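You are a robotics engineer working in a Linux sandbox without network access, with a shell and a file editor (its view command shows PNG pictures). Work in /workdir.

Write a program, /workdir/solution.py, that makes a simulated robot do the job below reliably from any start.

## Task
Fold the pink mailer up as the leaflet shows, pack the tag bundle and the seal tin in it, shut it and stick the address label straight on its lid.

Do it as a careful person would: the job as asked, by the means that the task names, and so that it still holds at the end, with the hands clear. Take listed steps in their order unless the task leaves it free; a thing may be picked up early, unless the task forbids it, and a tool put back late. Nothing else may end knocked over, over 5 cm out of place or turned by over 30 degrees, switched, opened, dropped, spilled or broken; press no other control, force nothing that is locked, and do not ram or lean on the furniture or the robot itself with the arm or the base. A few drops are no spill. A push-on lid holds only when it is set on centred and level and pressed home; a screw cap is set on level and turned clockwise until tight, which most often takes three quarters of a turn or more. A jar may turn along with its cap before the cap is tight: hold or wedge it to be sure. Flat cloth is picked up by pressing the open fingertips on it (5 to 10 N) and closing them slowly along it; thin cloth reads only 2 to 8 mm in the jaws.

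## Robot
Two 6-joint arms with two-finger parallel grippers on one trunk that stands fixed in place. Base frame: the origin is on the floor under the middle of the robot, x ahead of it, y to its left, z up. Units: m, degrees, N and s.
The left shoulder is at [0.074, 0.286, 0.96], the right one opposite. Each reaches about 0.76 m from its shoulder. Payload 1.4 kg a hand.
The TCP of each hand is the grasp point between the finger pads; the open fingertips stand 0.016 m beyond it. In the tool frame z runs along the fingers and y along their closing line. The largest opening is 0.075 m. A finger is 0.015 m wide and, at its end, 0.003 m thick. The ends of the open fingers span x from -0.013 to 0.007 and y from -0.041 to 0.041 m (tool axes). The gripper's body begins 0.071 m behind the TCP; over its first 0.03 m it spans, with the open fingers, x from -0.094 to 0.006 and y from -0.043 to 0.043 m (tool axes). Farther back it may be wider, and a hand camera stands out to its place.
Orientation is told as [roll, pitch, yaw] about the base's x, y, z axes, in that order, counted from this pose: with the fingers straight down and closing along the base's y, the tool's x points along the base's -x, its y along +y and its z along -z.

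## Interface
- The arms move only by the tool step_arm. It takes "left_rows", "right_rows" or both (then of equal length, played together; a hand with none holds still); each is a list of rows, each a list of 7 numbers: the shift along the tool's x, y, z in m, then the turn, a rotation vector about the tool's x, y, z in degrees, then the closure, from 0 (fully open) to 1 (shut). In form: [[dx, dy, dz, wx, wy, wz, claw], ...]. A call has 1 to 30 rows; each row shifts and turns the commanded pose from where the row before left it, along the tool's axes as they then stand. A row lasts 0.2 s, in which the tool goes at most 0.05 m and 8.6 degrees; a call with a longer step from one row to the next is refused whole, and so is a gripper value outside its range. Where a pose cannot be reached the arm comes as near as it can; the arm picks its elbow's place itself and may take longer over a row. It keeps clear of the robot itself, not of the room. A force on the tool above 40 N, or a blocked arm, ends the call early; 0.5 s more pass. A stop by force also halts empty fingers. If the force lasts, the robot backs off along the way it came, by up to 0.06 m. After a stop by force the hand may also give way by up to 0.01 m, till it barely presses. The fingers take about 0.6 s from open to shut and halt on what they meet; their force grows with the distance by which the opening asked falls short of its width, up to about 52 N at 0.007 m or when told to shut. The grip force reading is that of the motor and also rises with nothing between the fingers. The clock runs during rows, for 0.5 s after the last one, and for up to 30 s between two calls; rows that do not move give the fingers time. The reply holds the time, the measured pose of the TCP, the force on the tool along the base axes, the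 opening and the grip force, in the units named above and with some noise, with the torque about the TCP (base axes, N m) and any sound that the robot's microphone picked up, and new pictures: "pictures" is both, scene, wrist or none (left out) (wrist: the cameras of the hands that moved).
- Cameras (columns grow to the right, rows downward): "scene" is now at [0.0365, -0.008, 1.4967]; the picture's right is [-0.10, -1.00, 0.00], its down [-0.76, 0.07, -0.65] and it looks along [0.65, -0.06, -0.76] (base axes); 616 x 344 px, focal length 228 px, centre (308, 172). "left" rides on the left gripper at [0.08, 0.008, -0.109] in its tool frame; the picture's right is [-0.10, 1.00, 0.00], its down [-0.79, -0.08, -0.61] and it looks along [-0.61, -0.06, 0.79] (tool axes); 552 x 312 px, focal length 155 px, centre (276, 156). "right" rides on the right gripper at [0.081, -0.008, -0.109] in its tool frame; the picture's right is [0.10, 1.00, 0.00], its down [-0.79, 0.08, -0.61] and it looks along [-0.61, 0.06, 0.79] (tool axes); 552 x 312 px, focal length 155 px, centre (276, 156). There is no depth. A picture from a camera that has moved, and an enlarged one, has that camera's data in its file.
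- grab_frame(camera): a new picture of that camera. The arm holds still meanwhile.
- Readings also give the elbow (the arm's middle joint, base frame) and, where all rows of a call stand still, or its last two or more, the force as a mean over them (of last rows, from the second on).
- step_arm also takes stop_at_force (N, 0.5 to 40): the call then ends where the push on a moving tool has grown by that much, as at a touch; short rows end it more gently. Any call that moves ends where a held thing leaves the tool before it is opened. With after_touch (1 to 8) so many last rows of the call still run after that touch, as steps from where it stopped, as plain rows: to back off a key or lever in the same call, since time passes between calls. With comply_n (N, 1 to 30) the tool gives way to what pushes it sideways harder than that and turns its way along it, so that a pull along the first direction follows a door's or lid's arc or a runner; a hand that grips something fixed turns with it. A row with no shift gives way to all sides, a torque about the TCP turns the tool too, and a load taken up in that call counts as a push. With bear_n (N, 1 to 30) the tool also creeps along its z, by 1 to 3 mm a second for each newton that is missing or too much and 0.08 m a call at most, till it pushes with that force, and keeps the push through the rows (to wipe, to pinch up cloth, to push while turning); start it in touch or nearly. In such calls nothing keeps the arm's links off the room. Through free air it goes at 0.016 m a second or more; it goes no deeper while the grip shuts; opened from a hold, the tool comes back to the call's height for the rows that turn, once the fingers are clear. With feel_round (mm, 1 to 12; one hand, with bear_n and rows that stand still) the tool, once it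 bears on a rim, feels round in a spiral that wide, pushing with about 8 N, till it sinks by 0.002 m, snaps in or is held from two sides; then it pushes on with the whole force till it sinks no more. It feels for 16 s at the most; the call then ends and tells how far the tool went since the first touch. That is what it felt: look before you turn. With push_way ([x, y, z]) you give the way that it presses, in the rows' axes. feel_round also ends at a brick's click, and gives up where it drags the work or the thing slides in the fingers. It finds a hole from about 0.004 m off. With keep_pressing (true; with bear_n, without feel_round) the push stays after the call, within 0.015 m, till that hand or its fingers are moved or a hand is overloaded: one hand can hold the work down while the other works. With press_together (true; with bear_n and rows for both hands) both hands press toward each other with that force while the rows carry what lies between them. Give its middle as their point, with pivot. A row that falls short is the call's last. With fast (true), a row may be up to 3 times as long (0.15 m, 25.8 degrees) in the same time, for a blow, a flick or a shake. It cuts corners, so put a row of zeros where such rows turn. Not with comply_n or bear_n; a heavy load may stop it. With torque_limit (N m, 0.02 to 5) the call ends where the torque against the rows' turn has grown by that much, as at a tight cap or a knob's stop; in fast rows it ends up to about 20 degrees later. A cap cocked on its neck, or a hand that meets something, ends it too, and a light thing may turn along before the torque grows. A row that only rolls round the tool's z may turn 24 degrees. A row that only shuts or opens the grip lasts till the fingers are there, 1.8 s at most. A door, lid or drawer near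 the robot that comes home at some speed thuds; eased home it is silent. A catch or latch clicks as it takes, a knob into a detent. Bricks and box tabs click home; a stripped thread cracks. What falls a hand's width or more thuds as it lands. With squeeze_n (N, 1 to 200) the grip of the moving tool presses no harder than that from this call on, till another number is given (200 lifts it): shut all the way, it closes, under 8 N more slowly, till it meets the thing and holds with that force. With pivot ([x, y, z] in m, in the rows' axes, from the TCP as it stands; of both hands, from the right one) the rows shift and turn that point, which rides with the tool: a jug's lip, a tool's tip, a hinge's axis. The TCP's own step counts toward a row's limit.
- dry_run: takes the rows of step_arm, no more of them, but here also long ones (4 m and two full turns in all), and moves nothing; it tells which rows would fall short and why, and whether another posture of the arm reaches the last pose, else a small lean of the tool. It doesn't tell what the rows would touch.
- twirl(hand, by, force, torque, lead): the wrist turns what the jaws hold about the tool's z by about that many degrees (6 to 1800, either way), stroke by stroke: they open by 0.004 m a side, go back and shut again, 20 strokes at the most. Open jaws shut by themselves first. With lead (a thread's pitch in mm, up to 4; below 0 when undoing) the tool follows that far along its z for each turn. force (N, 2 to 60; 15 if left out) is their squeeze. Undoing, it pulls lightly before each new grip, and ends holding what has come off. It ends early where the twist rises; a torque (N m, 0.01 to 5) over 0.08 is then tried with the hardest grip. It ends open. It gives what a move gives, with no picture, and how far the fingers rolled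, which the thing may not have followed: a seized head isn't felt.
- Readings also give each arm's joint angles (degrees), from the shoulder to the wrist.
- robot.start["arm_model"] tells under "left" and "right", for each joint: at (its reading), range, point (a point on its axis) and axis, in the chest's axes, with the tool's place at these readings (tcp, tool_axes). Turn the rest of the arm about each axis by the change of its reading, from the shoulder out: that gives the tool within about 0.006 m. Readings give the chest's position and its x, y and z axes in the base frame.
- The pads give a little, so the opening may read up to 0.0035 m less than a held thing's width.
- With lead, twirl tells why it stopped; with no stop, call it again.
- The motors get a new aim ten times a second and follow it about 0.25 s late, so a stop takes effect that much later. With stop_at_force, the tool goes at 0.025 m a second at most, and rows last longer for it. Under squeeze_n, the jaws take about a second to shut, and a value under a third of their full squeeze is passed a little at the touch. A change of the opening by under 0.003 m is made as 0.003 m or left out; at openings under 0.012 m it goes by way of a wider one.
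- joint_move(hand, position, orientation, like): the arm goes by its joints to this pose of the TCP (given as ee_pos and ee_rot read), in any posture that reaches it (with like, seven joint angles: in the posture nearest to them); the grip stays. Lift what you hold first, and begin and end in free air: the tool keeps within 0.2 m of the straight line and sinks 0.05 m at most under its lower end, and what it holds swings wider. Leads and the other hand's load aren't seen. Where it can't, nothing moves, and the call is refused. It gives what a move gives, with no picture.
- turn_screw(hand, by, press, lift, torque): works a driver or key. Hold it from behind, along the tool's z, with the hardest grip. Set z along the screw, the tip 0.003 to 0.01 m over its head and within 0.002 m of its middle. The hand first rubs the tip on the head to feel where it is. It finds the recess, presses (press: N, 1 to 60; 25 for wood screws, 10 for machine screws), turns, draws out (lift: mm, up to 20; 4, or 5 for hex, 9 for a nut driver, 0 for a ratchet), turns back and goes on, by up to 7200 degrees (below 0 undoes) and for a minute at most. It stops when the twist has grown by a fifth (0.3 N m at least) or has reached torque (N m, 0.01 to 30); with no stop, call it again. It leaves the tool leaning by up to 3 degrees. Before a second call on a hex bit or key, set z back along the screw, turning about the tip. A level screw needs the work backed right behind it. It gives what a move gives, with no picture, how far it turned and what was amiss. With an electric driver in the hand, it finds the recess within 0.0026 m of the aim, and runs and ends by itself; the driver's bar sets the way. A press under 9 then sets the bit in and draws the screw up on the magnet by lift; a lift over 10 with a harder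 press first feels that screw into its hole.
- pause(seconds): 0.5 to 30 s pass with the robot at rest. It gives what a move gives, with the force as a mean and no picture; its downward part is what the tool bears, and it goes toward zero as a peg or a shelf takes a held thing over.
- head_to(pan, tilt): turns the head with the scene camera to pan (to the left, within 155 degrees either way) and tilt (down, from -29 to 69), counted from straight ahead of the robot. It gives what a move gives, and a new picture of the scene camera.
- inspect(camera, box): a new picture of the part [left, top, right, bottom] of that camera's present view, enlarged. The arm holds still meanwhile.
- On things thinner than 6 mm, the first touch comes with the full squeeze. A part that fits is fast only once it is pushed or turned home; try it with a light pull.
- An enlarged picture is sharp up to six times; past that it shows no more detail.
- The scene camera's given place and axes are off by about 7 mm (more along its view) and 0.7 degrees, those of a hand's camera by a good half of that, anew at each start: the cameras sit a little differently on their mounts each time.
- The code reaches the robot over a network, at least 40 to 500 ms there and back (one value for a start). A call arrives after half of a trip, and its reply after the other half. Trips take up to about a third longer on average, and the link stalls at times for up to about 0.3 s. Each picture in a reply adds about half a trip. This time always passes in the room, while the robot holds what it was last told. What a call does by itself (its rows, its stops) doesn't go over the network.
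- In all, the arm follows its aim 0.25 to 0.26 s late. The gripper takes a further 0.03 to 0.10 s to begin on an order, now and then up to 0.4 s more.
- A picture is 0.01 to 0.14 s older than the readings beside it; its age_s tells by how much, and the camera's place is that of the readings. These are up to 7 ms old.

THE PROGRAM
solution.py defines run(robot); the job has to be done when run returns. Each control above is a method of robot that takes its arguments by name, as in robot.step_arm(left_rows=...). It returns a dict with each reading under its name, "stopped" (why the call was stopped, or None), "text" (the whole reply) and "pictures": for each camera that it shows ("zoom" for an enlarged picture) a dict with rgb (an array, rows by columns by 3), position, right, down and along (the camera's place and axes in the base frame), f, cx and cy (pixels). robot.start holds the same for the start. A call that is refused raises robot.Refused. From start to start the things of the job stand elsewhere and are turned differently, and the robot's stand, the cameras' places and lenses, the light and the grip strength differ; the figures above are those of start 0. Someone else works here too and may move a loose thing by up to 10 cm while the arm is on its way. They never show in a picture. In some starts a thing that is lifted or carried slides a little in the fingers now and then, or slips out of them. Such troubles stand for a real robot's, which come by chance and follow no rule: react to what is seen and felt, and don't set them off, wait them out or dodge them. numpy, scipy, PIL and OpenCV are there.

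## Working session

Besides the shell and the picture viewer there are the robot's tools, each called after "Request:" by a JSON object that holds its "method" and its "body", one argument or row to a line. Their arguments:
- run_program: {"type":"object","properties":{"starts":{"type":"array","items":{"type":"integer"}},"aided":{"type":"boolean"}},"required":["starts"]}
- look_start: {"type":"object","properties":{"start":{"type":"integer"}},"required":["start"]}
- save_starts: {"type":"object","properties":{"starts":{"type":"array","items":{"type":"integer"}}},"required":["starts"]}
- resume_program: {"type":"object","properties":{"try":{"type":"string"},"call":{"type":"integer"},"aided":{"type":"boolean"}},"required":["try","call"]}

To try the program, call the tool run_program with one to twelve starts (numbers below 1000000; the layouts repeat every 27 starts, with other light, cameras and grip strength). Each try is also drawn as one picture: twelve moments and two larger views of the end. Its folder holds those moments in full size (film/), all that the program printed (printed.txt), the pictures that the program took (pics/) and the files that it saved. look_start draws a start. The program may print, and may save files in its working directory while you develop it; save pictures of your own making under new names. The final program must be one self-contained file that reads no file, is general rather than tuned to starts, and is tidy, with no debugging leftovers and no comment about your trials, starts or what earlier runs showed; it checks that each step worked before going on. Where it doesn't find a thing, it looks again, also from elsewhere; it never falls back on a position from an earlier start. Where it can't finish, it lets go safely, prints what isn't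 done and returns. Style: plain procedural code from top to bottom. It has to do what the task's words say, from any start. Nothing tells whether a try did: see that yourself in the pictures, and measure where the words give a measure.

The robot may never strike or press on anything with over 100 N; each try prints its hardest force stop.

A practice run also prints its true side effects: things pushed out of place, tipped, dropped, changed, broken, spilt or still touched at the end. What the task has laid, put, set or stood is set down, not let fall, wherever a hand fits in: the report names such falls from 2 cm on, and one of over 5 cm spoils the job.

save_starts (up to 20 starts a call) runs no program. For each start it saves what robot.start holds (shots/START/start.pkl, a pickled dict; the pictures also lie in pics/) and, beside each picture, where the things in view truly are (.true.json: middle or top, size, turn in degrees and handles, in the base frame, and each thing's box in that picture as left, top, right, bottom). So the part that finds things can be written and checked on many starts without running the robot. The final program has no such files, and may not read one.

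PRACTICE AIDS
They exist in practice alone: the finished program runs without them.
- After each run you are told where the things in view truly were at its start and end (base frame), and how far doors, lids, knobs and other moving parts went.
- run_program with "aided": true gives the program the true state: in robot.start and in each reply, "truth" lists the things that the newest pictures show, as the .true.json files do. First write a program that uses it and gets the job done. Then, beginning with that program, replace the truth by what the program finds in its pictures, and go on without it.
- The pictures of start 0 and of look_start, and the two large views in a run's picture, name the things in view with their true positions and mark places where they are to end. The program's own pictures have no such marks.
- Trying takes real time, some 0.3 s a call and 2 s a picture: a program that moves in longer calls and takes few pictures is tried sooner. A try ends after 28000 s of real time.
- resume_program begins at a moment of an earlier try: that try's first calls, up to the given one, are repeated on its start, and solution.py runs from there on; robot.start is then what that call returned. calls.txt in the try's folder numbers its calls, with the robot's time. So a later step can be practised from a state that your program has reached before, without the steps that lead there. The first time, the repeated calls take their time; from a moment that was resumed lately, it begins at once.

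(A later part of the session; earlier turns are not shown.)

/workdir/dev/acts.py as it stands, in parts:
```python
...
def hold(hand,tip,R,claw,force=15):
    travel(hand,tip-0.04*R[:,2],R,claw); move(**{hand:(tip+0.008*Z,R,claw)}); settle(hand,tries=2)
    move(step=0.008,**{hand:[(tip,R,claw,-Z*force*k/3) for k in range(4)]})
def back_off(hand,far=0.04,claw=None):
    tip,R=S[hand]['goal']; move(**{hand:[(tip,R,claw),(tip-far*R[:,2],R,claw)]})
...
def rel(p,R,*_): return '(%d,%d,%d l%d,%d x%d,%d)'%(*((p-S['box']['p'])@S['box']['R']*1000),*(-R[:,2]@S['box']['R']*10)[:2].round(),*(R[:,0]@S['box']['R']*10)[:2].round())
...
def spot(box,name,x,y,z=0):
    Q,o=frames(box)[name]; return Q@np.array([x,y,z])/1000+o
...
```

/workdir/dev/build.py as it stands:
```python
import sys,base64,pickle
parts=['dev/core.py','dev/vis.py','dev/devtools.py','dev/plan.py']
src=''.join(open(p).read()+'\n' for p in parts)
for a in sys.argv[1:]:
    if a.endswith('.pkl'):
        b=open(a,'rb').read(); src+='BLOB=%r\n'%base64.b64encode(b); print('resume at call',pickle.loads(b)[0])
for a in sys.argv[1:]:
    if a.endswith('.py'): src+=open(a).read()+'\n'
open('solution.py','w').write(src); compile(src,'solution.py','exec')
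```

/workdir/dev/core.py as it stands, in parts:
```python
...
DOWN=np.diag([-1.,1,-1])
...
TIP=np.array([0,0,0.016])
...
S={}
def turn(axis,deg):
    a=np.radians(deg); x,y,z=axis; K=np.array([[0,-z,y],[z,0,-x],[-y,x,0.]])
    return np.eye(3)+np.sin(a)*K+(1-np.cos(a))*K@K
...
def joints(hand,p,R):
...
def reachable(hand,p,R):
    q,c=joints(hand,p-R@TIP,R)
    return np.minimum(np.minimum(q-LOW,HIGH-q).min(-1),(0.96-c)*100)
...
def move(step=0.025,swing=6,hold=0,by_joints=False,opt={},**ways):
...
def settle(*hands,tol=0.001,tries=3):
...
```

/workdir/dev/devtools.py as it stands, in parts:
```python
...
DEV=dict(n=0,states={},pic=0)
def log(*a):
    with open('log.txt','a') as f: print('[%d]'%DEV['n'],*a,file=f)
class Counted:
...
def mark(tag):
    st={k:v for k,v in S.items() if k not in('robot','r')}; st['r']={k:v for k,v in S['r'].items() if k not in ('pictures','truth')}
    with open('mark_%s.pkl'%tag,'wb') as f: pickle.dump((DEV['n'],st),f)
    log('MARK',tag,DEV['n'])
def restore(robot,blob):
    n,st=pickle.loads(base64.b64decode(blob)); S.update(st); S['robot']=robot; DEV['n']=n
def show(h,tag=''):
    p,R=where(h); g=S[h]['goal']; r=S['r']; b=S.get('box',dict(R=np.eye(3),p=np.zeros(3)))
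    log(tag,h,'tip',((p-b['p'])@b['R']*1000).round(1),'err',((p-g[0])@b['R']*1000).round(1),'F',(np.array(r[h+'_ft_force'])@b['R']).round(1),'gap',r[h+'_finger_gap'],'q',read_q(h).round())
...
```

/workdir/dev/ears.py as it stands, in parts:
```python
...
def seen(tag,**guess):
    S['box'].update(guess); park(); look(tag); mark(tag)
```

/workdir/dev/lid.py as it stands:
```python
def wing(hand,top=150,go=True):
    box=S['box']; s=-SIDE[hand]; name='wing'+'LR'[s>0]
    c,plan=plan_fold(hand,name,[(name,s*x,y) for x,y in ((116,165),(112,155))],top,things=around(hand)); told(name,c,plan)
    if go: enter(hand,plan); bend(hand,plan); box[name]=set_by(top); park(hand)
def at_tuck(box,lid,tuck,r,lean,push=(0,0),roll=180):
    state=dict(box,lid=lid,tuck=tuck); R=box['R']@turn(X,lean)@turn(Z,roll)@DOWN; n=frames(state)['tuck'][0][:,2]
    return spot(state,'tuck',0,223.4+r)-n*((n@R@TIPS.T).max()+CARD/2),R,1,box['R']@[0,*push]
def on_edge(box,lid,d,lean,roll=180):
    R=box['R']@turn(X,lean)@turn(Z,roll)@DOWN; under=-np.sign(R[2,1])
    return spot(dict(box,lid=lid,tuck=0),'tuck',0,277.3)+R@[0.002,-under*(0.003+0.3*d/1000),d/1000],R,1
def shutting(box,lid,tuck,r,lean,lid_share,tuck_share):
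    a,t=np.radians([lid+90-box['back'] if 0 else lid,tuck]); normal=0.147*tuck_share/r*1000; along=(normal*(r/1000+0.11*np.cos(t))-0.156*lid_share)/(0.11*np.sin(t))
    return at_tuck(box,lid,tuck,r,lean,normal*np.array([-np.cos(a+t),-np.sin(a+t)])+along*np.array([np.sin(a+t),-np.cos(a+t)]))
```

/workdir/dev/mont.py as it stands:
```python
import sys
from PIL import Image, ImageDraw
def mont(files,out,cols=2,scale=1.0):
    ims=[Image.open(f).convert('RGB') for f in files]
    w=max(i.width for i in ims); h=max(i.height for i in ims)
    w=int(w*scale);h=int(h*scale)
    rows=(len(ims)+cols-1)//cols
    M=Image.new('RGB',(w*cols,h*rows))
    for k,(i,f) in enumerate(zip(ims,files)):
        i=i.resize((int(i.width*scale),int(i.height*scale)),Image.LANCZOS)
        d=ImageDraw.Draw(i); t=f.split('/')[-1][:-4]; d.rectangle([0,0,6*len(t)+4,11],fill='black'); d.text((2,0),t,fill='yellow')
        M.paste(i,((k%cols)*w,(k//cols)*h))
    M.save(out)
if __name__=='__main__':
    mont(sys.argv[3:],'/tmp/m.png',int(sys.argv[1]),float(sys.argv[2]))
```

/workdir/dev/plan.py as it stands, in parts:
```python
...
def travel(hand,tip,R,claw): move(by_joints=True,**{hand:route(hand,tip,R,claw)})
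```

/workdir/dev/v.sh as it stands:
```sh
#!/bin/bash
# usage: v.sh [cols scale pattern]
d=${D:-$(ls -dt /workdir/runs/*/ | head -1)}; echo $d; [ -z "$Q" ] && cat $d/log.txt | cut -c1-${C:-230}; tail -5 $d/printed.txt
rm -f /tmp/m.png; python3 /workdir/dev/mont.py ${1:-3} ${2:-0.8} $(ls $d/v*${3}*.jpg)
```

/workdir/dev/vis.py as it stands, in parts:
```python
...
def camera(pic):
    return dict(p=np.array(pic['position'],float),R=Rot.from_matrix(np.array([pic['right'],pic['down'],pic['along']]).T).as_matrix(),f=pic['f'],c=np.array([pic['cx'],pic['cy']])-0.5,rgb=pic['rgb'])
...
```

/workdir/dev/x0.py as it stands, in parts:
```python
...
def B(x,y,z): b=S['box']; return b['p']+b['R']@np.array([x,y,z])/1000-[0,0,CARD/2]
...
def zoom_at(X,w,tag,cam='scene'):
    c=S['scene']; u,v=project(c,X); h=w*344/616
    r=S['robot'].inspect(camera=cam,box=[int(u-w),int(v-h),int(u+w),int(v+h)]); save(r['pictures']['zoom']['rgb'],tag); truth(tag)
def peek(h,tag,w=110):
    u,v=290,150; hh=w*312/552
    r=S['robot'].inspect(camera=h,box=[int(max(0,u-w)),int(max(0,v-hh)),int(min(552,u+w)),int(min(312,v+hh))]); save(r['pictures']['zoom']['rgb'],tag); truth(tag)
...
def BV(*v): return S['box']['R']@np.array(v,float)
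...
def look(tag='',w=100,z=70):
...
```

View /tmp/m.png

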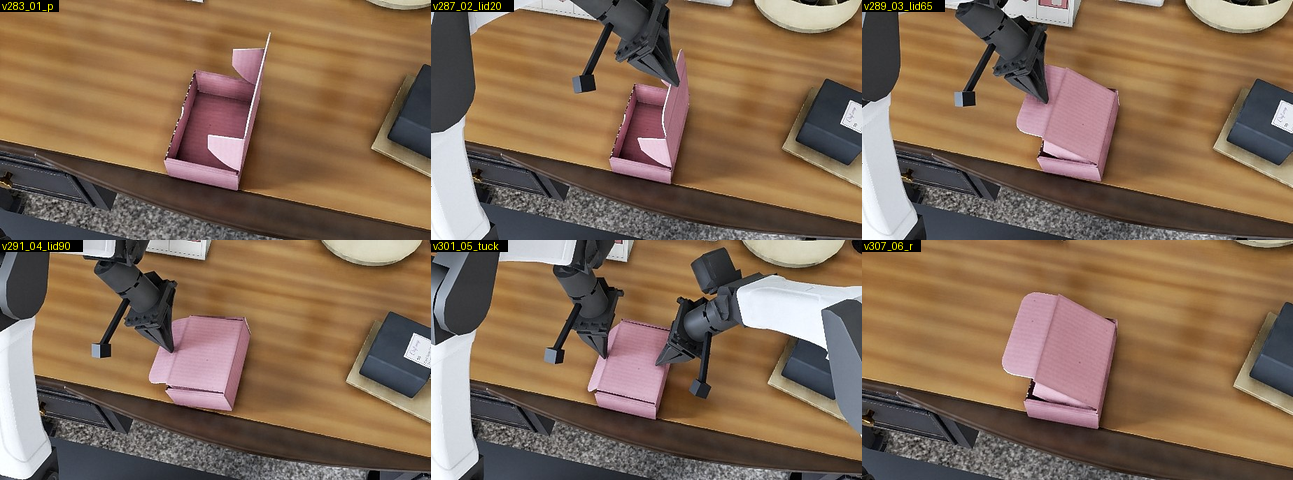

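```bash
cd /workdir; cat >> dev/lid.py <<'E'
def end_push(box,lid,tuck,d,lean,lid_share,tuck_share):
    R=box['R']@turn(X,lean)@turn(Z,180)@DOWN; under=np.sign(R[:,1]@box['R'][:,1]) if lid+tuck>80 else -np.sign(R[2,1])
    return spot(dict(box,lid=lid,tuck=tuck),'tuck',0,277.3)+R@[0.002,-under*(0.003+0.3*d/1000),d/1000],R,1,shutting(box,lid,tuck,54,0,lid_share,tuck_share)[3]
E
cat > dev/e43.py <<'E'
def run(robot):
    robot=Counted(robot); restore(robot,BLOB); box=S['box']; box['back']=90
    R=box['R']@turn(X,-17)@turn(Z,180)@DOWN; hold('right',B(0,61,1),R,1,10)
    way=[end_push(box,*a) for a in ((55,31,15,-25,0,0),(60,50,15,-20,0.2,0.7),(58,75,15,-10,0.1,1),(52,105,15,10,0,1),(45,135,15,28,-0.2,1))]
    tip,R=way[0][:2]; travel('left',tip-0.015*BV(0,1,0)+0.01*Z,R,1); move(left=(tip-0.004*BV(0,1,0),R,1)); settle('left',tries=1)
    for k,w in enumerate(way[1:]):
        move(step=0.008,hold=1,left=w); zoom_at(B(0,0,70),100,'e%d'%k); show('left')
    robot.pause(seconds=5); move(left=[end_push(box,55,t,15,15,0,0) for t in (100,65)]); back_off('left'); look('rest',100); mark('s')
    a,t=box['lid'],box['tuck']; way=[shutting(box,*p) for p in ((a,t-10,36,30,0,0),(a,t,36,30,0,0),(54,112,36,35,0.1,0.7),(66,106,34,35,0.3,0.55),(74,103,32,35,0.5,0.5))]
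    move(left=way[0]); settle('left',tries=1)
    for k,w in enumerate(way[2:]):
        move(step=0.006,hold=1,left=w); zoom_at(B(0,0,70),100,'f%d'%k); show('left')
    move(left=(S['left']['goal'][0]-0.02*BV(0,1,0),None,1)); back_off('left',0.06); look('in',100); mark('t')
    R=box['R']@turn(X,10)@turn(Z,180)@DOWN; way=[(spot(dict(box,lid=a),'lid',0,205,-1),R,1,-F*Z) for a,F in ((box['lid']-10,0),(80,3),(90,4),(90,10))]
    travel('left',*way[0][:3]); move(step=0.008,hold=3,left=way[1:]); zoom_at(B(0,0,70),100,'shut'); back_off('left'); back_off('right'); seen('u'); robot.pause(seconds=30); look('later')
E
python3 dev/build.py dev/x0.py dev/acts.py dev/ears.py dev/sides.py dev/lid.py dev/e43.py runs/058_start0/mark_r.pkl
```

```text
resume at call 307
```

Request:
{"method": "resume_program", "body": {
  "try": "058_start0",
  "call": 307,
  "aided": true
}}

```text
start 0: the program ran to its end; ended at 777 s after 40 calls; force stops 0; side effects: none; picture: runs/059_start0/film.png
truly, at the start (base frame, m): pink mailer middle [0.428, 0.124, 0.751], turned -103.0 degrees; tag bundle middle [0.436, -0.348, 0.768], turned -18.0 degrees; pink mailer inside top [0.432, 0.123, 0.752], turned -103.0 degrees; seal tin middle [0.412, -0.421, 0.767], turned -18.0 degrees; address label middle [0.464, -0.262, 0.834], turned -18.0 degrees; pink mailer right front ear middle [0.322, 0.038, 0.751], turned to -0.0 degrees (shut 90.0, open 0.0); pink mailer front wall middle [0.345, 0.143, 0.751], turned to 0.0 degrees (shut 90.0, open 0.0); pink mailer right outer wall middle [0.401, 0.012, 0.751], turned to -0.0 degrees (shut 90.0, open 0.0); pink mailer right wall top middle [0.394, -0.019, 0.751], turned to 0.0 degrees (shut 90.0, open 0.0); pink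 mailer right inner wall middle [0.387, -0.049, 0.751], turned to 0.0 degrees (shut 90.0, open 0.0); pink mailer right back ear middle [0.484, -0.001, 0.751], turned to 0.0 degrees (shut 90.0, open 0.0); pink mailer left front ear middle [0.371, 0.248, 0.751], turned to -0.0 degrees (shut 90.0, open 0.0); pink mailer back wall middle [0.511, 0.104, 0.751], turned to -0.0 degrees (shut 90.0, open 0.0); pink mailer left outer wall middle [0.454, 0.236, 0.751], turned to -0.0 degrees (shut 90.0, open 0.0); pink mailer left wall top middle [0.461, 0.266, 0.751], turned to 0.0 degrees (shut 90.0, open 0.0); label feeder middle [0.476, -0.223, 0.796], turned -18.0 degrees
truly, at the end (base frame, m): pink mailer middle [0.389, 0.185, 0.751], turned 179.0 degrees; tag bundle middle [0.436, -0.348, 0.768], turned -18.0 degrees; pink mailer inside top [0.389, 0.181, 0.752], turned 179.0 degrees; seal tin middle [0.412, -0.421, 0.767], turned -18.0 degrees; address label middle [0.464, -0.262, 0.834], turned -18.0 degrees; pink mailer tuck flap middle [0.39, 0.245, 0.856], turned to 62.9 degrees (shut 90.0, open 0.0); pink mailer right lid wing middle [0.313, 0.191, 0.822], turned to 94.0 degrees (shut 90.0, open 0.0); pink mailer front wall middle [0.39, 0.241, 0.78], turned to 91.3 degrees (shut 90.0, open 0.0); pink mailer right wall top middle [0.305, 0.187, 0.809], turned to 87.2 degrees (shut 90.0, open 0.0); swap goods board middle [0.45, -0.305, 0.754], turned -18.0 degrees; pink mailer lid middle [0.389, 0.177, 0.839], turned to 55.5 degrees (shut 90.0, open 0.0); pink mailer right inner wall middle [0.308, 0.187, 0.781], turned to 92.6 degrees (shut 90.0, open 0.0); pink mailer right outer wall middle [0.303, 0.187, 0.78], turned to 89.6 degrees (shut 90.0, open 0.0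); pink mailer left lid wing middle [0.466, 0.189, 0.822], turned to 92.3 degrees (shut 90.0, open 0.0); label feeder middle [0.476, -0.223, 0.796], turned -18.0 degrees; pink mailer right back ear middle [0.305, 0.156, 0.778], turned to 89.5 degrees (shut 90.0, open 0.0)
truly, parts that move: pink mailer right front ear turns from 90 (shut) to 0 (open) degrees: -0 at the start, -0 to -0 on the way, -0 at the end; pink mailer front wall turns from 90 (shut) to 0 (open) degrees: 0 at the start, 0 to 91.4 on the way, 91.3 at the end; pink mailer right outer wall turns from 90 (shut) to 0 (open) degrees: -0 at the start, -0 to 89.6 on the way, 89.6 at the end; pink mailer right wall top turns from 90 (shut) to 0 (open) degrees: 0 at the start, 0 to 87.3 on the way, 87.2 at the end; pink mailer right inner wall turns from 90 (shut) to 0 (open) degrees: 0 at the start, 0 to 92.8 on the way, 92.6 at the end; pink mailer right back ear turns from 90 (shut) to 0 (open) degrees: 0 at the start, 0 to 89.5 on the way, 89.5 at the end; pink mailer left front ear turns from 90 (shut) to 0 (open) degrees: -0 at the start, -0 to -0 on the way, -0 at the end; pink mailer back wall turns from 90 (shut) to 0 (open) degrees: -0 at the start, -0 to 91.4 on the way, 91.3 at the end
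```

```bash
cd /workdir; C=190 dev/v.sh 4 0.6 | sed -E 's/(fear|bear|outer|top|inner)[LR] [0-9]+ ?//g'
```

```text
/workdir/runs/059_start0/
[317]    T e0 381 130 752 -179 t1 | front 91 back 91 lid 61 tuck 49 wingR 94
[317]  left tip [  0.3 -91.   80.5] err [-1.7 10.8 -2.1] F [ 1.3 -0.2  2. ] gap 0.0 q [-19.  32.   7.  58.  17. -25.]
[319]    T e1 381 130 752 -178 t1 | front 91 back 91 lid 61 tuck 70 wingL 92 wingR 94
[319]  left tip [  1.  -77.7  63.5] err [-1.   8.7 -2.2] F [-3.1  0.4 -1.1] gap 0.0 q [-17.  31.  11.  51.   8. -22.]
[321]    T e2 381 130 752 -179 t1 | front 91 back 91 lid 55 tuck 104 wingL 92 wingR 94
[321]  left tip [  0.6 -48.6  57.6] err [-1.4  7.6 -2. ] F [-5.1 -0.5  0.3] gap 0.0 q [-12.  28.  16.  42. -11. -17.]
[323]    T e3 381 130 752 -178 t1 | front 91 back 91 lid 48 tuck 133 wingL 92 wingR 94
[323]  left tip [  1.9 -15.8  64.3] err [-0.1  5.3 -0.3] F [ 0.9 -0.3  1.4] gap 0.0 q [ -9.  28.  20.  35. -28. -15.]
[327]    T rest 380 130 751 -178 t0 | front 91 back 91 lid 55 tuck 78 wingR 94
[327] MARK s 327
[330]    T f0 381 130 752 -178 t1 | front 91 back 91 lid 50 tuck 118 wingL 92 wingR 94
[330]  left tip [  1.2 -40.5  83.8] err [ 1.2  5.5 -1.9] F [-0.9 -2.   1.2] gap 0.0 q [ -4.  27.  20.  39. -36.  -9.]
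[332]    T f1 381 130 751 -178 t0 | front 91 back 91 lid 52 tuck 111 wingL 92 wingR 94
[332]  left tip [  0.6 -47.7  67.8] err [0.6 5.7 1.1] F [-0.6  0.8  1.3] gap 0.0 q [ -2.  29.  21.  36. -36.  -7.]
[334]    T f2 381 130 751 -178 t0 | front 91 back 91 lid 54 tuck 104 wingL 92 wingR 94
[334]  left tip [  0.8 -49.8  54.4] err [0.8 5.6 0.7] F [-0.5 -0.2  1.5] gap 0.0 q [ -2.  31.  22.  34. -36.  -7.]
[337]    T in 381 130 751 -178 t0 | front 91 back 91 lid 54 tuck 78 wingR 94
[337] MARK t 337
[340]    T shut 381 136 751 -178 t0 | front 91 back 91 lid 88 tuck 50 wingL 92 wingR 94
[345]    T u 389 185 751 179 t0 | front 91 lid 56 tuck 63 wingL 92 wingR 94
[345] MARK u 345
[347]    T later 389 185 751 179 t0 | front 91 lid 56 tuck 63 wingL 92 wingR 94
```

View /tmp/m.png

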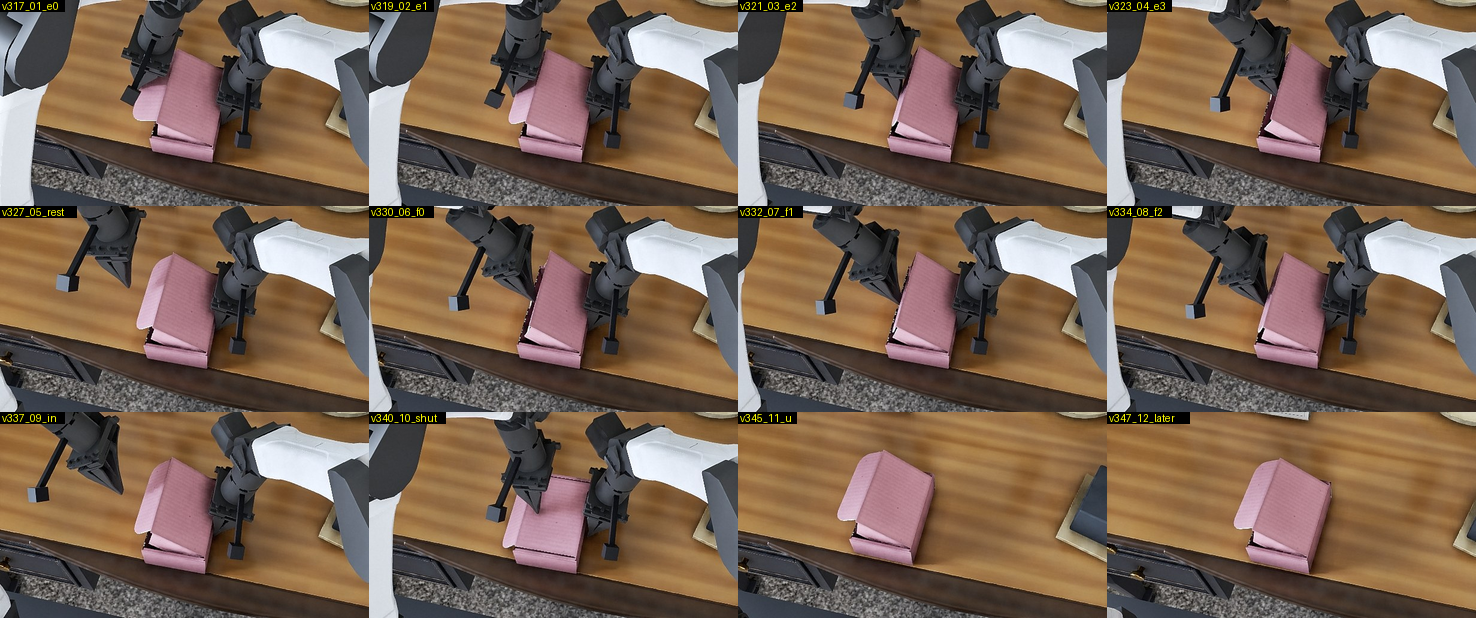

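```bash
cd /workdir; cat >> dev/lid.py <<'E'
def astride(box,lid,lower,push=(0,0),r=78):
    a=np.radians(lid); upper=np.array([56-r*np.sin(a)+np.cos(a),58.5+r*np.cos(a)+np.sin(a)]); span=upper-lower
    return spot(box,'base',0,*(upper+lower)/2),box['R']@turn(X,np.degrees(np.arctan2(span[1],span[0])))@turn(Z,180)@DOWN,float(np.clip(1-np.linalg.norm(span)/75,0,1)),box['R']@[0,*push]
def tuck_point(lid,tuck,r):
    a,t=np.radians([lid,lid+tuck]); return np.array([56-109.6*np.sin(a)-r*np.sin(t)+np.cos(t),58.5+109.6*np.cos(a)+r*np.cos(t)+np.sin(t)])
E
cat > dev/e44.py <<'E'
def run(robot):
    robot=Counted(robot); restore(robot,BLOB); box=S['box']; box['back']=90
    way=[astride(box,48,tuck_point(55,68,30)),astride(box,56,tuck_point(56,115,32),(2,-0.5)),astride(box,64,tuck_point(64,113,32),(2,-1)),astride(box,72,tuck_point(72,107,28),(1.5,-1)),astride(box,74,np.array([-68,63]),(0,-1)),astride(box,82,np.array([-70,48]),(0,-2)),astride(box,90,np.array([-70,38]),(0,-4)),astride(box,90,np.array([-70,38]),(0,-10))]
    log([(rel(*w),round(w[2],2)) for w in way]); tip,R,c,_=way[0]
    travel('left',tip-0.04*R[:,2],R,c); move(left=way[0]); settle('left',tries=1)
    for k,w in enumerate(way[1:]):
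        move(step=0.006,hold=1,left=w); zoom_at(B(0,0,70),100,'f%d'%k); show('left')
    back_off('left',0.06); look('off',100); back_off('right',0.07); look('off2',100); seen('u'); robot.pause(seconds=30); look('later')
E
python3 dev/build.py dev/x0.py dev/acts.py dev/ears.py dev/sides.py dev/lid.py dev/e44.py runs/059_start0/mark_s.pkl
```

```text
resume at call 327
```

Request:
{"method": "resume_program", "body": {
  "try": "059_start0",
  "call": 327,
  "aided": true
}}

```text
start 0: the program ran to its end; ended at 777 s after 26 calls; force stops 0; side effects: none; picture: runs/060_start0/film.png
truly, at the start (base frame, m): pink mailer middle [0.428, 0.124, 0.751], turned -103.0 degrees; tag bundle middle [0.436, -0.348, 0.768], turned -18.0 degrees; pink mailer inside top [0.432, 0.123, 0.752], turned -103.0 degrees; seal tin middle [0.412, -0.421, 0.767], turned -18.0 degrees; address label middle [0.464, -0.262, 0.834], turned -18.0 degrees; pink mailer right front ear middle [0.322, 0.038, 0.751], turned to -0.0 degrees (shut 90.0, open 0.0); pink mailer front wall middle [0.345, 0.143, 0.751], turned to 0.0 degrees (shut 90.0, open 0.0); pink mailer right outer wall middle [0.401, 0.012, 0.751], turned to -0.0 degrees (shut 90.0, open 0.0); pink mailer right wall top middle [0.394, -0.019, 0.751], turned to 0.0 degrees (shut 90.0, open 0.0); pink mailer right inner wall middle [0.387, -0.049, 0.751], turned to 0.0 degrees (shut 90.0, open 0.0); pink mailer right back ear middle [0.484, -0.001, 0.751], turned to 0.0 degrees (shut 90.0, open 0.0); pink mailer left front ear middle [0.371, 0.248, 0.751], turned to -0.0 degrees (shut 90.0, open 0.0); pink mailer back wall middle [0.511, 0.104, 0.751], turned to -0.0 degrees (shut 90.0, open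 0.0); pink mailer left outer wall middle [0.454, 0.236, 0.751], turned to -0.0 degrees (shut 90.0, open 0.0); pink mailer left wall top middle [0.461, 0.266, 0.751], turned to 0.0 degrees (shut 90.0, open 0.0); label feeder middle [0.476, -0.223, 0.796], turned -18.0 degrees
truly, at the end (base frame, m): pink mailer middle [0.38, 0.134, 0.751], turned -178.0 degrees; tag bundle middle [0.436, -0.348, 0.768], turned -18.0 degrees; pink mailer inside top [0.38, 0.13, 0.752], turned -178.0 degrees; seal tin middle [0.412, -0.421, 0.767], turned -18.0 degrees; address label middle [0.464, -0.262, 0.834], turned -18.0 degrees; swap goods board middle [0.45, -0.305, 0.754], turned -18.0 degrees; pink mailer front wall middle [0.379, 0.191, 0.78], turned to 89.2 degrees (shut 90.0, open 0.0); pink mailer tuck flap middle [0.379, 0.189, 0.779], turned to 88.6 degrees (shut 90.0, open 0.0); label feeder middle [0.476, -0.223, 0.796], turned -18.0 degrees; pink mailer right wall top middle [0.296, 0.132, 0.809], turned to 87.2 degrees (shut 90.0, open 0.0); pink mailer lid middle [0.38, 0.134, 0.807], turned to 91.0 degrees (shut 90.0, open 0.0); pink mailer right lid wing middle [0.304, 0.133, 0.785], turned to 94.0 degrees (shut 90.0, open 0.0); pink mailer right outer wall middle [0.294, 0.132, 0.78], turned to 89.6 degrees (shut 90.0, open 0.0); pink mailer left wall top middle [0.464, 0.137, 0.809], turned to 86.6 degrees (shut 90.0, open 0.0); pink mailer left inner wall middle [0.461, 0.137, 0.781], turned to 92.6 degrees (shut 90.0, open 0.0); pink mailer left outer wall middle [0.466, 0.137, 0.78], turned to 89.5 degrees (shut 90.0, open 0.0)
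truly, parts that move: pink mailer right front ear turns from 90 (shut) to 0 (open) degrees: -0 at the start, -0 to -0 on the way, -0 at the end; pink mailer front wall turns from 90 (shut) to 0 (open) degrees: 0 at the start, 0 to 91.3 on the way, 89.2 at the end; pink mailer right outer wall turns from 90 (shut) to 0 (open) degrees: -0 at the start, -0 to 89.6 on the way, 89.6 at the end; pink mailer right wall top turns from 90 (shut) to 0 (open) degrees: 0 at the start, 0 to 87.2 on the way, 87.2 at the end; pink mailer right inner wall turns from 90 (shut) to 0 (open) degrees: 0 at the start, 0 to 0 on the way, 0 at the end; pink mailer right back ear turns from 90 (shut) to 0 (open) degrees: 0 at the start, 0 to 0 on the way, 0 at the end; pink mailer left front ear turns from 90 (shut) to 0 (open) degrees: -0 at the start, -0 to -0 on the way, -0 at the end; pink mailer back wall turns from 90 (shut) to 0 (open) degrees: -0 at the start, -0 to 91.3 on the way, 91.1 at the end
```

```bash
cd /workdir; C=190 dev/v.sh 4 0.55 | sed -E 's/(fear|bear|outer|top|inner)[LR] [0-9]+ ?//g'
```

```text
/workdir/runs/060_start0/
[327] [('(0,-30,108 l0,-1 x10,0)', 0.22), ('(0,-24,95 l0,-4 x10,0)', 0.52), ('(0,-29,84 l0,-5 x10,0)', 0.51), ('(0,-33,73 l0,-5 x10,0)', 0.5), ('(0,-43,71 l0,-3 x10,0)', 0.3), ('(0,-45,59 l0
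[332]    T f0 380 130 752 -178 t1 | front 91 back 91 lid 63 tuck 116 wingR 94
[332]  left tip [  2.6 -23.7  93.7] err [ 2.6  0.8 -1.9] F [-3.8 -0.5  0.8] gap 0.0363 q [-11.  25.  15.  44. -23. -17.]
[334]    T f1 380 130 752 -178 t1 | front 91 back 91 lid 70 tuck 117 wingR 94
[334]  left tip [  2.5 -27.9  82.2] err [ 2.5  1.5 -1.9] F [-0.2 -1.4  2. ] gap 0.0363 q [ -7.  26.  19.  38. -31. -14.]
[336]    T f2 380 130 752 -178 t1 | front 91 back 91 lid 76 tuck 106 wingR 94
[336]  left tip [  2.1 -34.3  71.4] err [ 2.1 -0.5 -2.5] F [-0.7 -0.3  2. ] gap 0.0363 q [ -6.  27.  20.  37. -30. -12.]
[338]    T f3 381 130 751 -178 t0 | front 91 back 91 lid 75 tuck 102 wingR 94
[338]  left tip [  1.2 -43.9  68.3] err [ 1.2 -0.5 -3.7] F [-1.5  0.1 -1.6] gap 0.0525 q [-10.  27.  17.  41. -20. -15.]
[340]    T f4 381 132 751 -178 t0 | front 90 back 91 lid 82 tuck 97 wingR 94
[340]  left tip [  1.5 -44.8  55.9] err [ 1.5  0.8 -3.3] F [-0.6  0.8  2.9] gap 0.0525 q [ -7.  29.  20.  37. -24. -13.]
[342]    T f5 380 135 751 -178 t0 | front 89 back 91 lid 91 tuck 89 wingR 94
[342]  left tip [  1.5 -48.9  44.6] err [ 1.5 -2.9 -4.1] F [-2.4 -0.   4.6] gap 0.0525 q [ -7.  30.  21.  35. -23. -13.]
[344]    T f6 380 135 751 -178 t0 | front 89 back 91 lid 91 tuck 89 wingR 94
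[344]  left tip [  1.4 -50.4  43.2] err [ 1.4 -4.4 -5.6] F [-1.2  0.2 10.4] gap 0.0525 q [ -8.  30.  21.  35. -23. -13.]
[346]    T off 380 134 751 -178 t0 | front 89 back 91 lid 91 tuck 89 wingR 94
[348]    T off2 380 134 751 -178 t0 | front 89 back 91 lid 91 tuck 89 wingR 94
[351]    T u 380 134 751 -178 t0 | front 89 lid 91 tuck 89 wingR 94
[351] MARK u 351
[353]    T later 380 134 751 -178 t0 | front 89 lid 91 tuck 89 wingR 94
```

View /tmp/m.png

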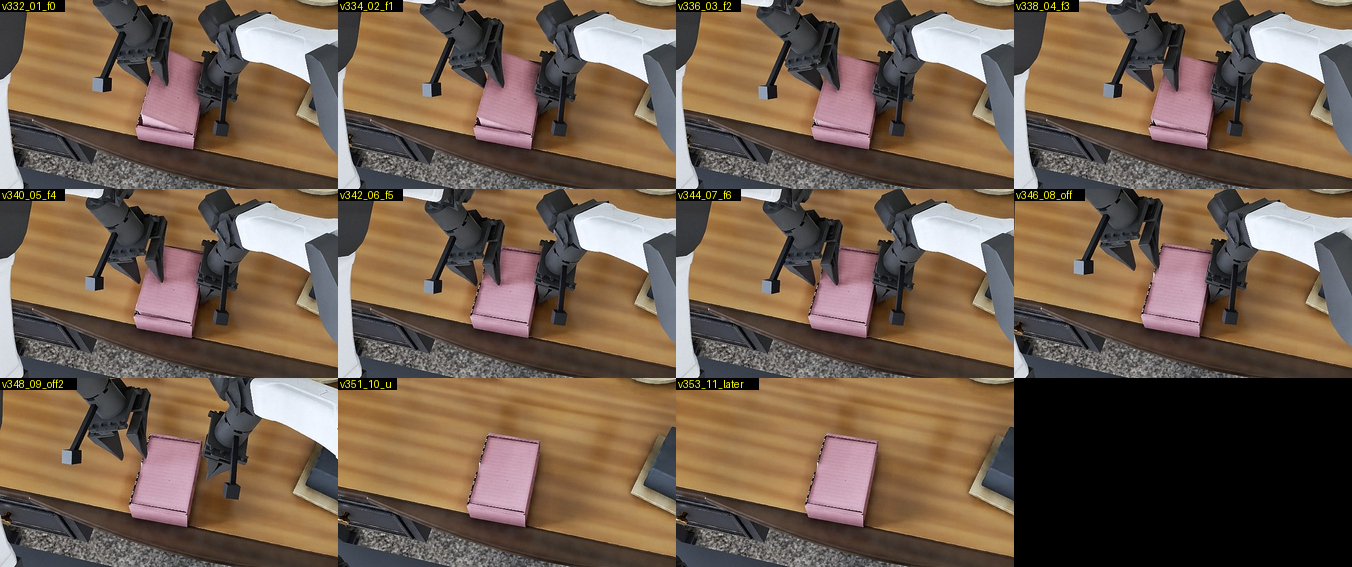

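```bash
cd /workdir; cat > dev/e45.py <<'E'
def run(robot):
    robot=Counted(robot); restore(robot,BLOB); box=S['box']
    def view(pan,tilt,*spots):
        r=robot.head_to(pan=pan,tilt=tilt); S['scene']=camera(r['pictures']['scene'])
        for P,w in spots: zoom_at(np.array(P),w,'z')
    view(25,35,((0.80,0.42,0.86),75))
    move(right=(np.array([0.25,-0.5,1.05]),None,0),by_joints=True)
    view(-30,58,((0.468,-0.25,0.834),34),((0.425,-0.385,0.77),34)); log([t for t in DEV['truth'] if 'mailer' not in t['name']])
    F=turn(Z,-18); L=np.array([0.464,-0.262,0.834])
    for lean,off in ((80,(0,-0.085,0.005)),(80,(0,-0.07,-0.02))):
        R=F@turn(X,lean)@turn(Z,90)@DOWN; tip=L+F@off; log(reachable('right',tip,R),joints('right',tip-R@TIP,R))
    R=F@turn(X,45)@turn(Z,90)@DOWN; travel('right',L+F@[0,-0.09,0.0],R,0); peek('right','a',120); peek('right','a',270)
    R=F@turn(X,60)@turn(Z,0)@DOWN; travel('right',L+F@[-0.03,-0.09,-0.01],R,0); peek('right','b',120); peek('right','b',270)
E
python3 dev/build.py dev/x0.py dev/acts.py dev/ears.py dev/sides.py dev/lid.py dev/e45.py runs/060_start0/mark_u.pkl
```

```text
resume at call 351
```

Request:
{"method": "resume_program", "body": {
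  "try": "060_start0",
  "call": 351,
  "aided": true
}}

```text
start 0: the program ran to its end; ended at 761 s after 12 calls; force stops 0; side effects: none; picture: runs/061_start0/film.png
truly, at the start (base frame, m): pink mailer middle [0.428, 0.124, 0.751], turned -103.0 degrees; tag bundle middle [0.436, -0.348, 0.768], turned -18.0 degrees; pink mailer inside top [0.432, 0.123, 0.752], turned -103.0 degrees; seal tin middle [0.412, -0.421, 0.767], turned -18.0 degrees; address label middle [0.464, -0.262, 0.834], turned -18.0 degrees; pink mailer right front ear middle [0.322, 0.038, 0.751], turned to -0.0 degrees (shut 90.0, open 0.0); pink mailer front wall middle [0.345, 0.143, 0.751], turned to 0.0 degrees (shut 90.0, open 0.0); pink mailer right outer wall middle [0.401, 0.012, 0.751], turned to -0.0 degrees (shut 90.0, open 0.0); pink mailer right wall top middle [0.394, -0.019, 0.751], turned to 0.0 degrees (shut 90.0, open 0.0); pink mailer right inner wall middle [0.387, -0.049, 0.751], turned to 0.0 degrees (shut 90.0, open 0.0); pink mailer right back ear middle [0.484, -0.001, 0.751], turned to 0.0 degrees (shut 90.0, open 0.0); pink mailer left front ear middle [0.371, 0.248, 0.751], turned to -0.0 degrees (shut 90.0, open 0.0); pink mailer back wall middle [0.511, 0.104, 0.751], turned to -0.0 degrees (shut 90.0, open 0.0); pink mailer left outer wall middle [0.454, 0.236, 0.751], turned to -0.0 degrees (shut 90.0, open 0.0); pink mailer left wall top middle [0.461, 0.266, 0.751], turned to 0.0 degrees (shut 90.0, open 0.0); label feeder middle [0.476, -0.223, 0.796], turned -18.0 degrees
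truly, at the end (base frame, m): pink mailer middle [0.38, 0.134, 0.751], turned -178.0 degrees; tag bundle middle [0.436, -0.348, 0.768], turned -18.0 degrees; seal tin middle [0.412, -0.421, 0.767], turned -18.0 degrees; address label middle [0.464, -0.262, 0.834], turned -18.0 degrees; swap goods board middle [0.45, -0.305, 0.754], turned -18.0 degrees; label feeder middle [0.476, -0.223, 0.796], turned -18.0 degrees; desk top right drawer middle [0.512, -0.512, 0.636], slid to 0.0 (shut 0.0, open 0.33); pink mailer front wall middle [0.379, 0.191, 0.78], turned to 89.2 degrees (shut 90.0, open 0.0); pink mailer tuck flap middle [0.379, 0.189, 0.779], turned to 88.6 degrees (shut 90.0, open 0.0); pink mailer right wall top middle [0.296, 0.132, 0.809], turned to 87.2 degrees (shut 90.0, open 0.0); pink mailer lid middle [0.38, 0.134, 0.807], turned to 91.0 degrees (shut 90.0, open 0.0); pink mailer right lid wing middle [0.304, 0.133, 0.785], turned to 94.0 degrees (shut 90.0, open 0.0); pink mailer right outer wall middle [0.294, 0.132, 0.78], turned to 89.6 degrees (shut 90.0, open 0.0); pink mailer left wall top middle [0.464, 0.137, 0.809], turned to 86.6 degrees (shut 90.0, open 0.0); desk bottom right drawer middle [0.507, -0.512, 0.472], slid to 0.0 (shut 0.0, open 0.33); tape runner middle [0.8, -0.438, 0.766], turned -10.0 degrees
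truly, parts that move: pink mailer right front ear turns from 90 (shut) to 0 (open) degrees: -0 at the start, -0 to -0 on the way, -0 at the end; pink mailer front wall turns from 90 (shut) to 0 (open) degrees: 0 at the start, 0 to 90.9 on the way, 89.2 at the end; pink mailer right outer wall turns from 90 (shut) to 0 (open) degrees: -0 at the start, -0 to 89.6 on the way, 89.6 at the end; pink mailer right wall top turns from 90 (shut) to 0 (open) degrees: 0 at the start, 0 to 87.2 on the way, 87.2 at the end; pink mailer right inner wall turns from 90 (shut) to 0 (open) degrees: 0 at the start, 0 to 92.6 on the way, 92.6 at the end; pink mailer right back ear turns from 90 (shut) to 0 (open) degrees: 0 at the start, 0 to 89.5 on the way, 89.5 at the end; pink mailer left front ear turns from 90 (shut) to 0 (open) degrees: -0 at the start, -0 to -0 on the way, -0 at the end; pink mailer back wall turns from 90 (shut) to 0 (open) degrees: -0 at the start, -0 to 91.3 on the way, 91.1 at the end
```

```bash
cd /workdir; C=900 dev/v.sh 3 1.0 | grep -v ' T '
```

```text
/workdir/runs/061_start0/
[357] [{'name': 'tag bundle', 'centre': [0.436, -0.348, 0.768], 'size': [0.076, 0.042, 0.017], 'yaw': -18.0, 'tilt': 0, 'foot_top_z': [0.759, 0.776]}, {'name': 'seal tin', 'centre': [0.412, -0.421, 0.767], 'size': [0.05, 0.05, 0.017], 'yaw': -18.0, 'tilt': 0, 'foot_top_z': [0.759, 0.776]}, {'name': 'address label', 'centre': [0.464, -0.262, 0.834], 'size': [0.06, 0.085, 0.0], 'yaw': -18.0, 'tilt': 0, 'foot_top_z': [0.833, 0.835]}, {'name': 'swap goods board', 'centre': [0.45, -0.305, 0.754], 'size': [0.17, 0.32, 0.009], 'yaw': -18.0, 'tilt': 0, 'foot_top_z': [0.75, 0.759]}, {'name': 'desk top left drawer', 'centre': [0.512, 0.589, 0.636], 'handles': [[0.301, 0.589, 0.654]], 'moves':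 'slides', 'axis': [-1.0, 0.0, 0.0], 'now': 0.0, 'shut_open': [0.0, 0.33]}]
[357] -28.998817901374593 (array([ -32.4363,   56.7423,   -7.0659,   95.0527,   72.4992, -145.9988]), np.float64(0.3555424177820372))
[357] -24.353343047446856 (array([ -30.2522,   58.3733,   -4.6353,   86.5394,   74.2334, -141.3533]), np.float64(0.31558442718492674))
```

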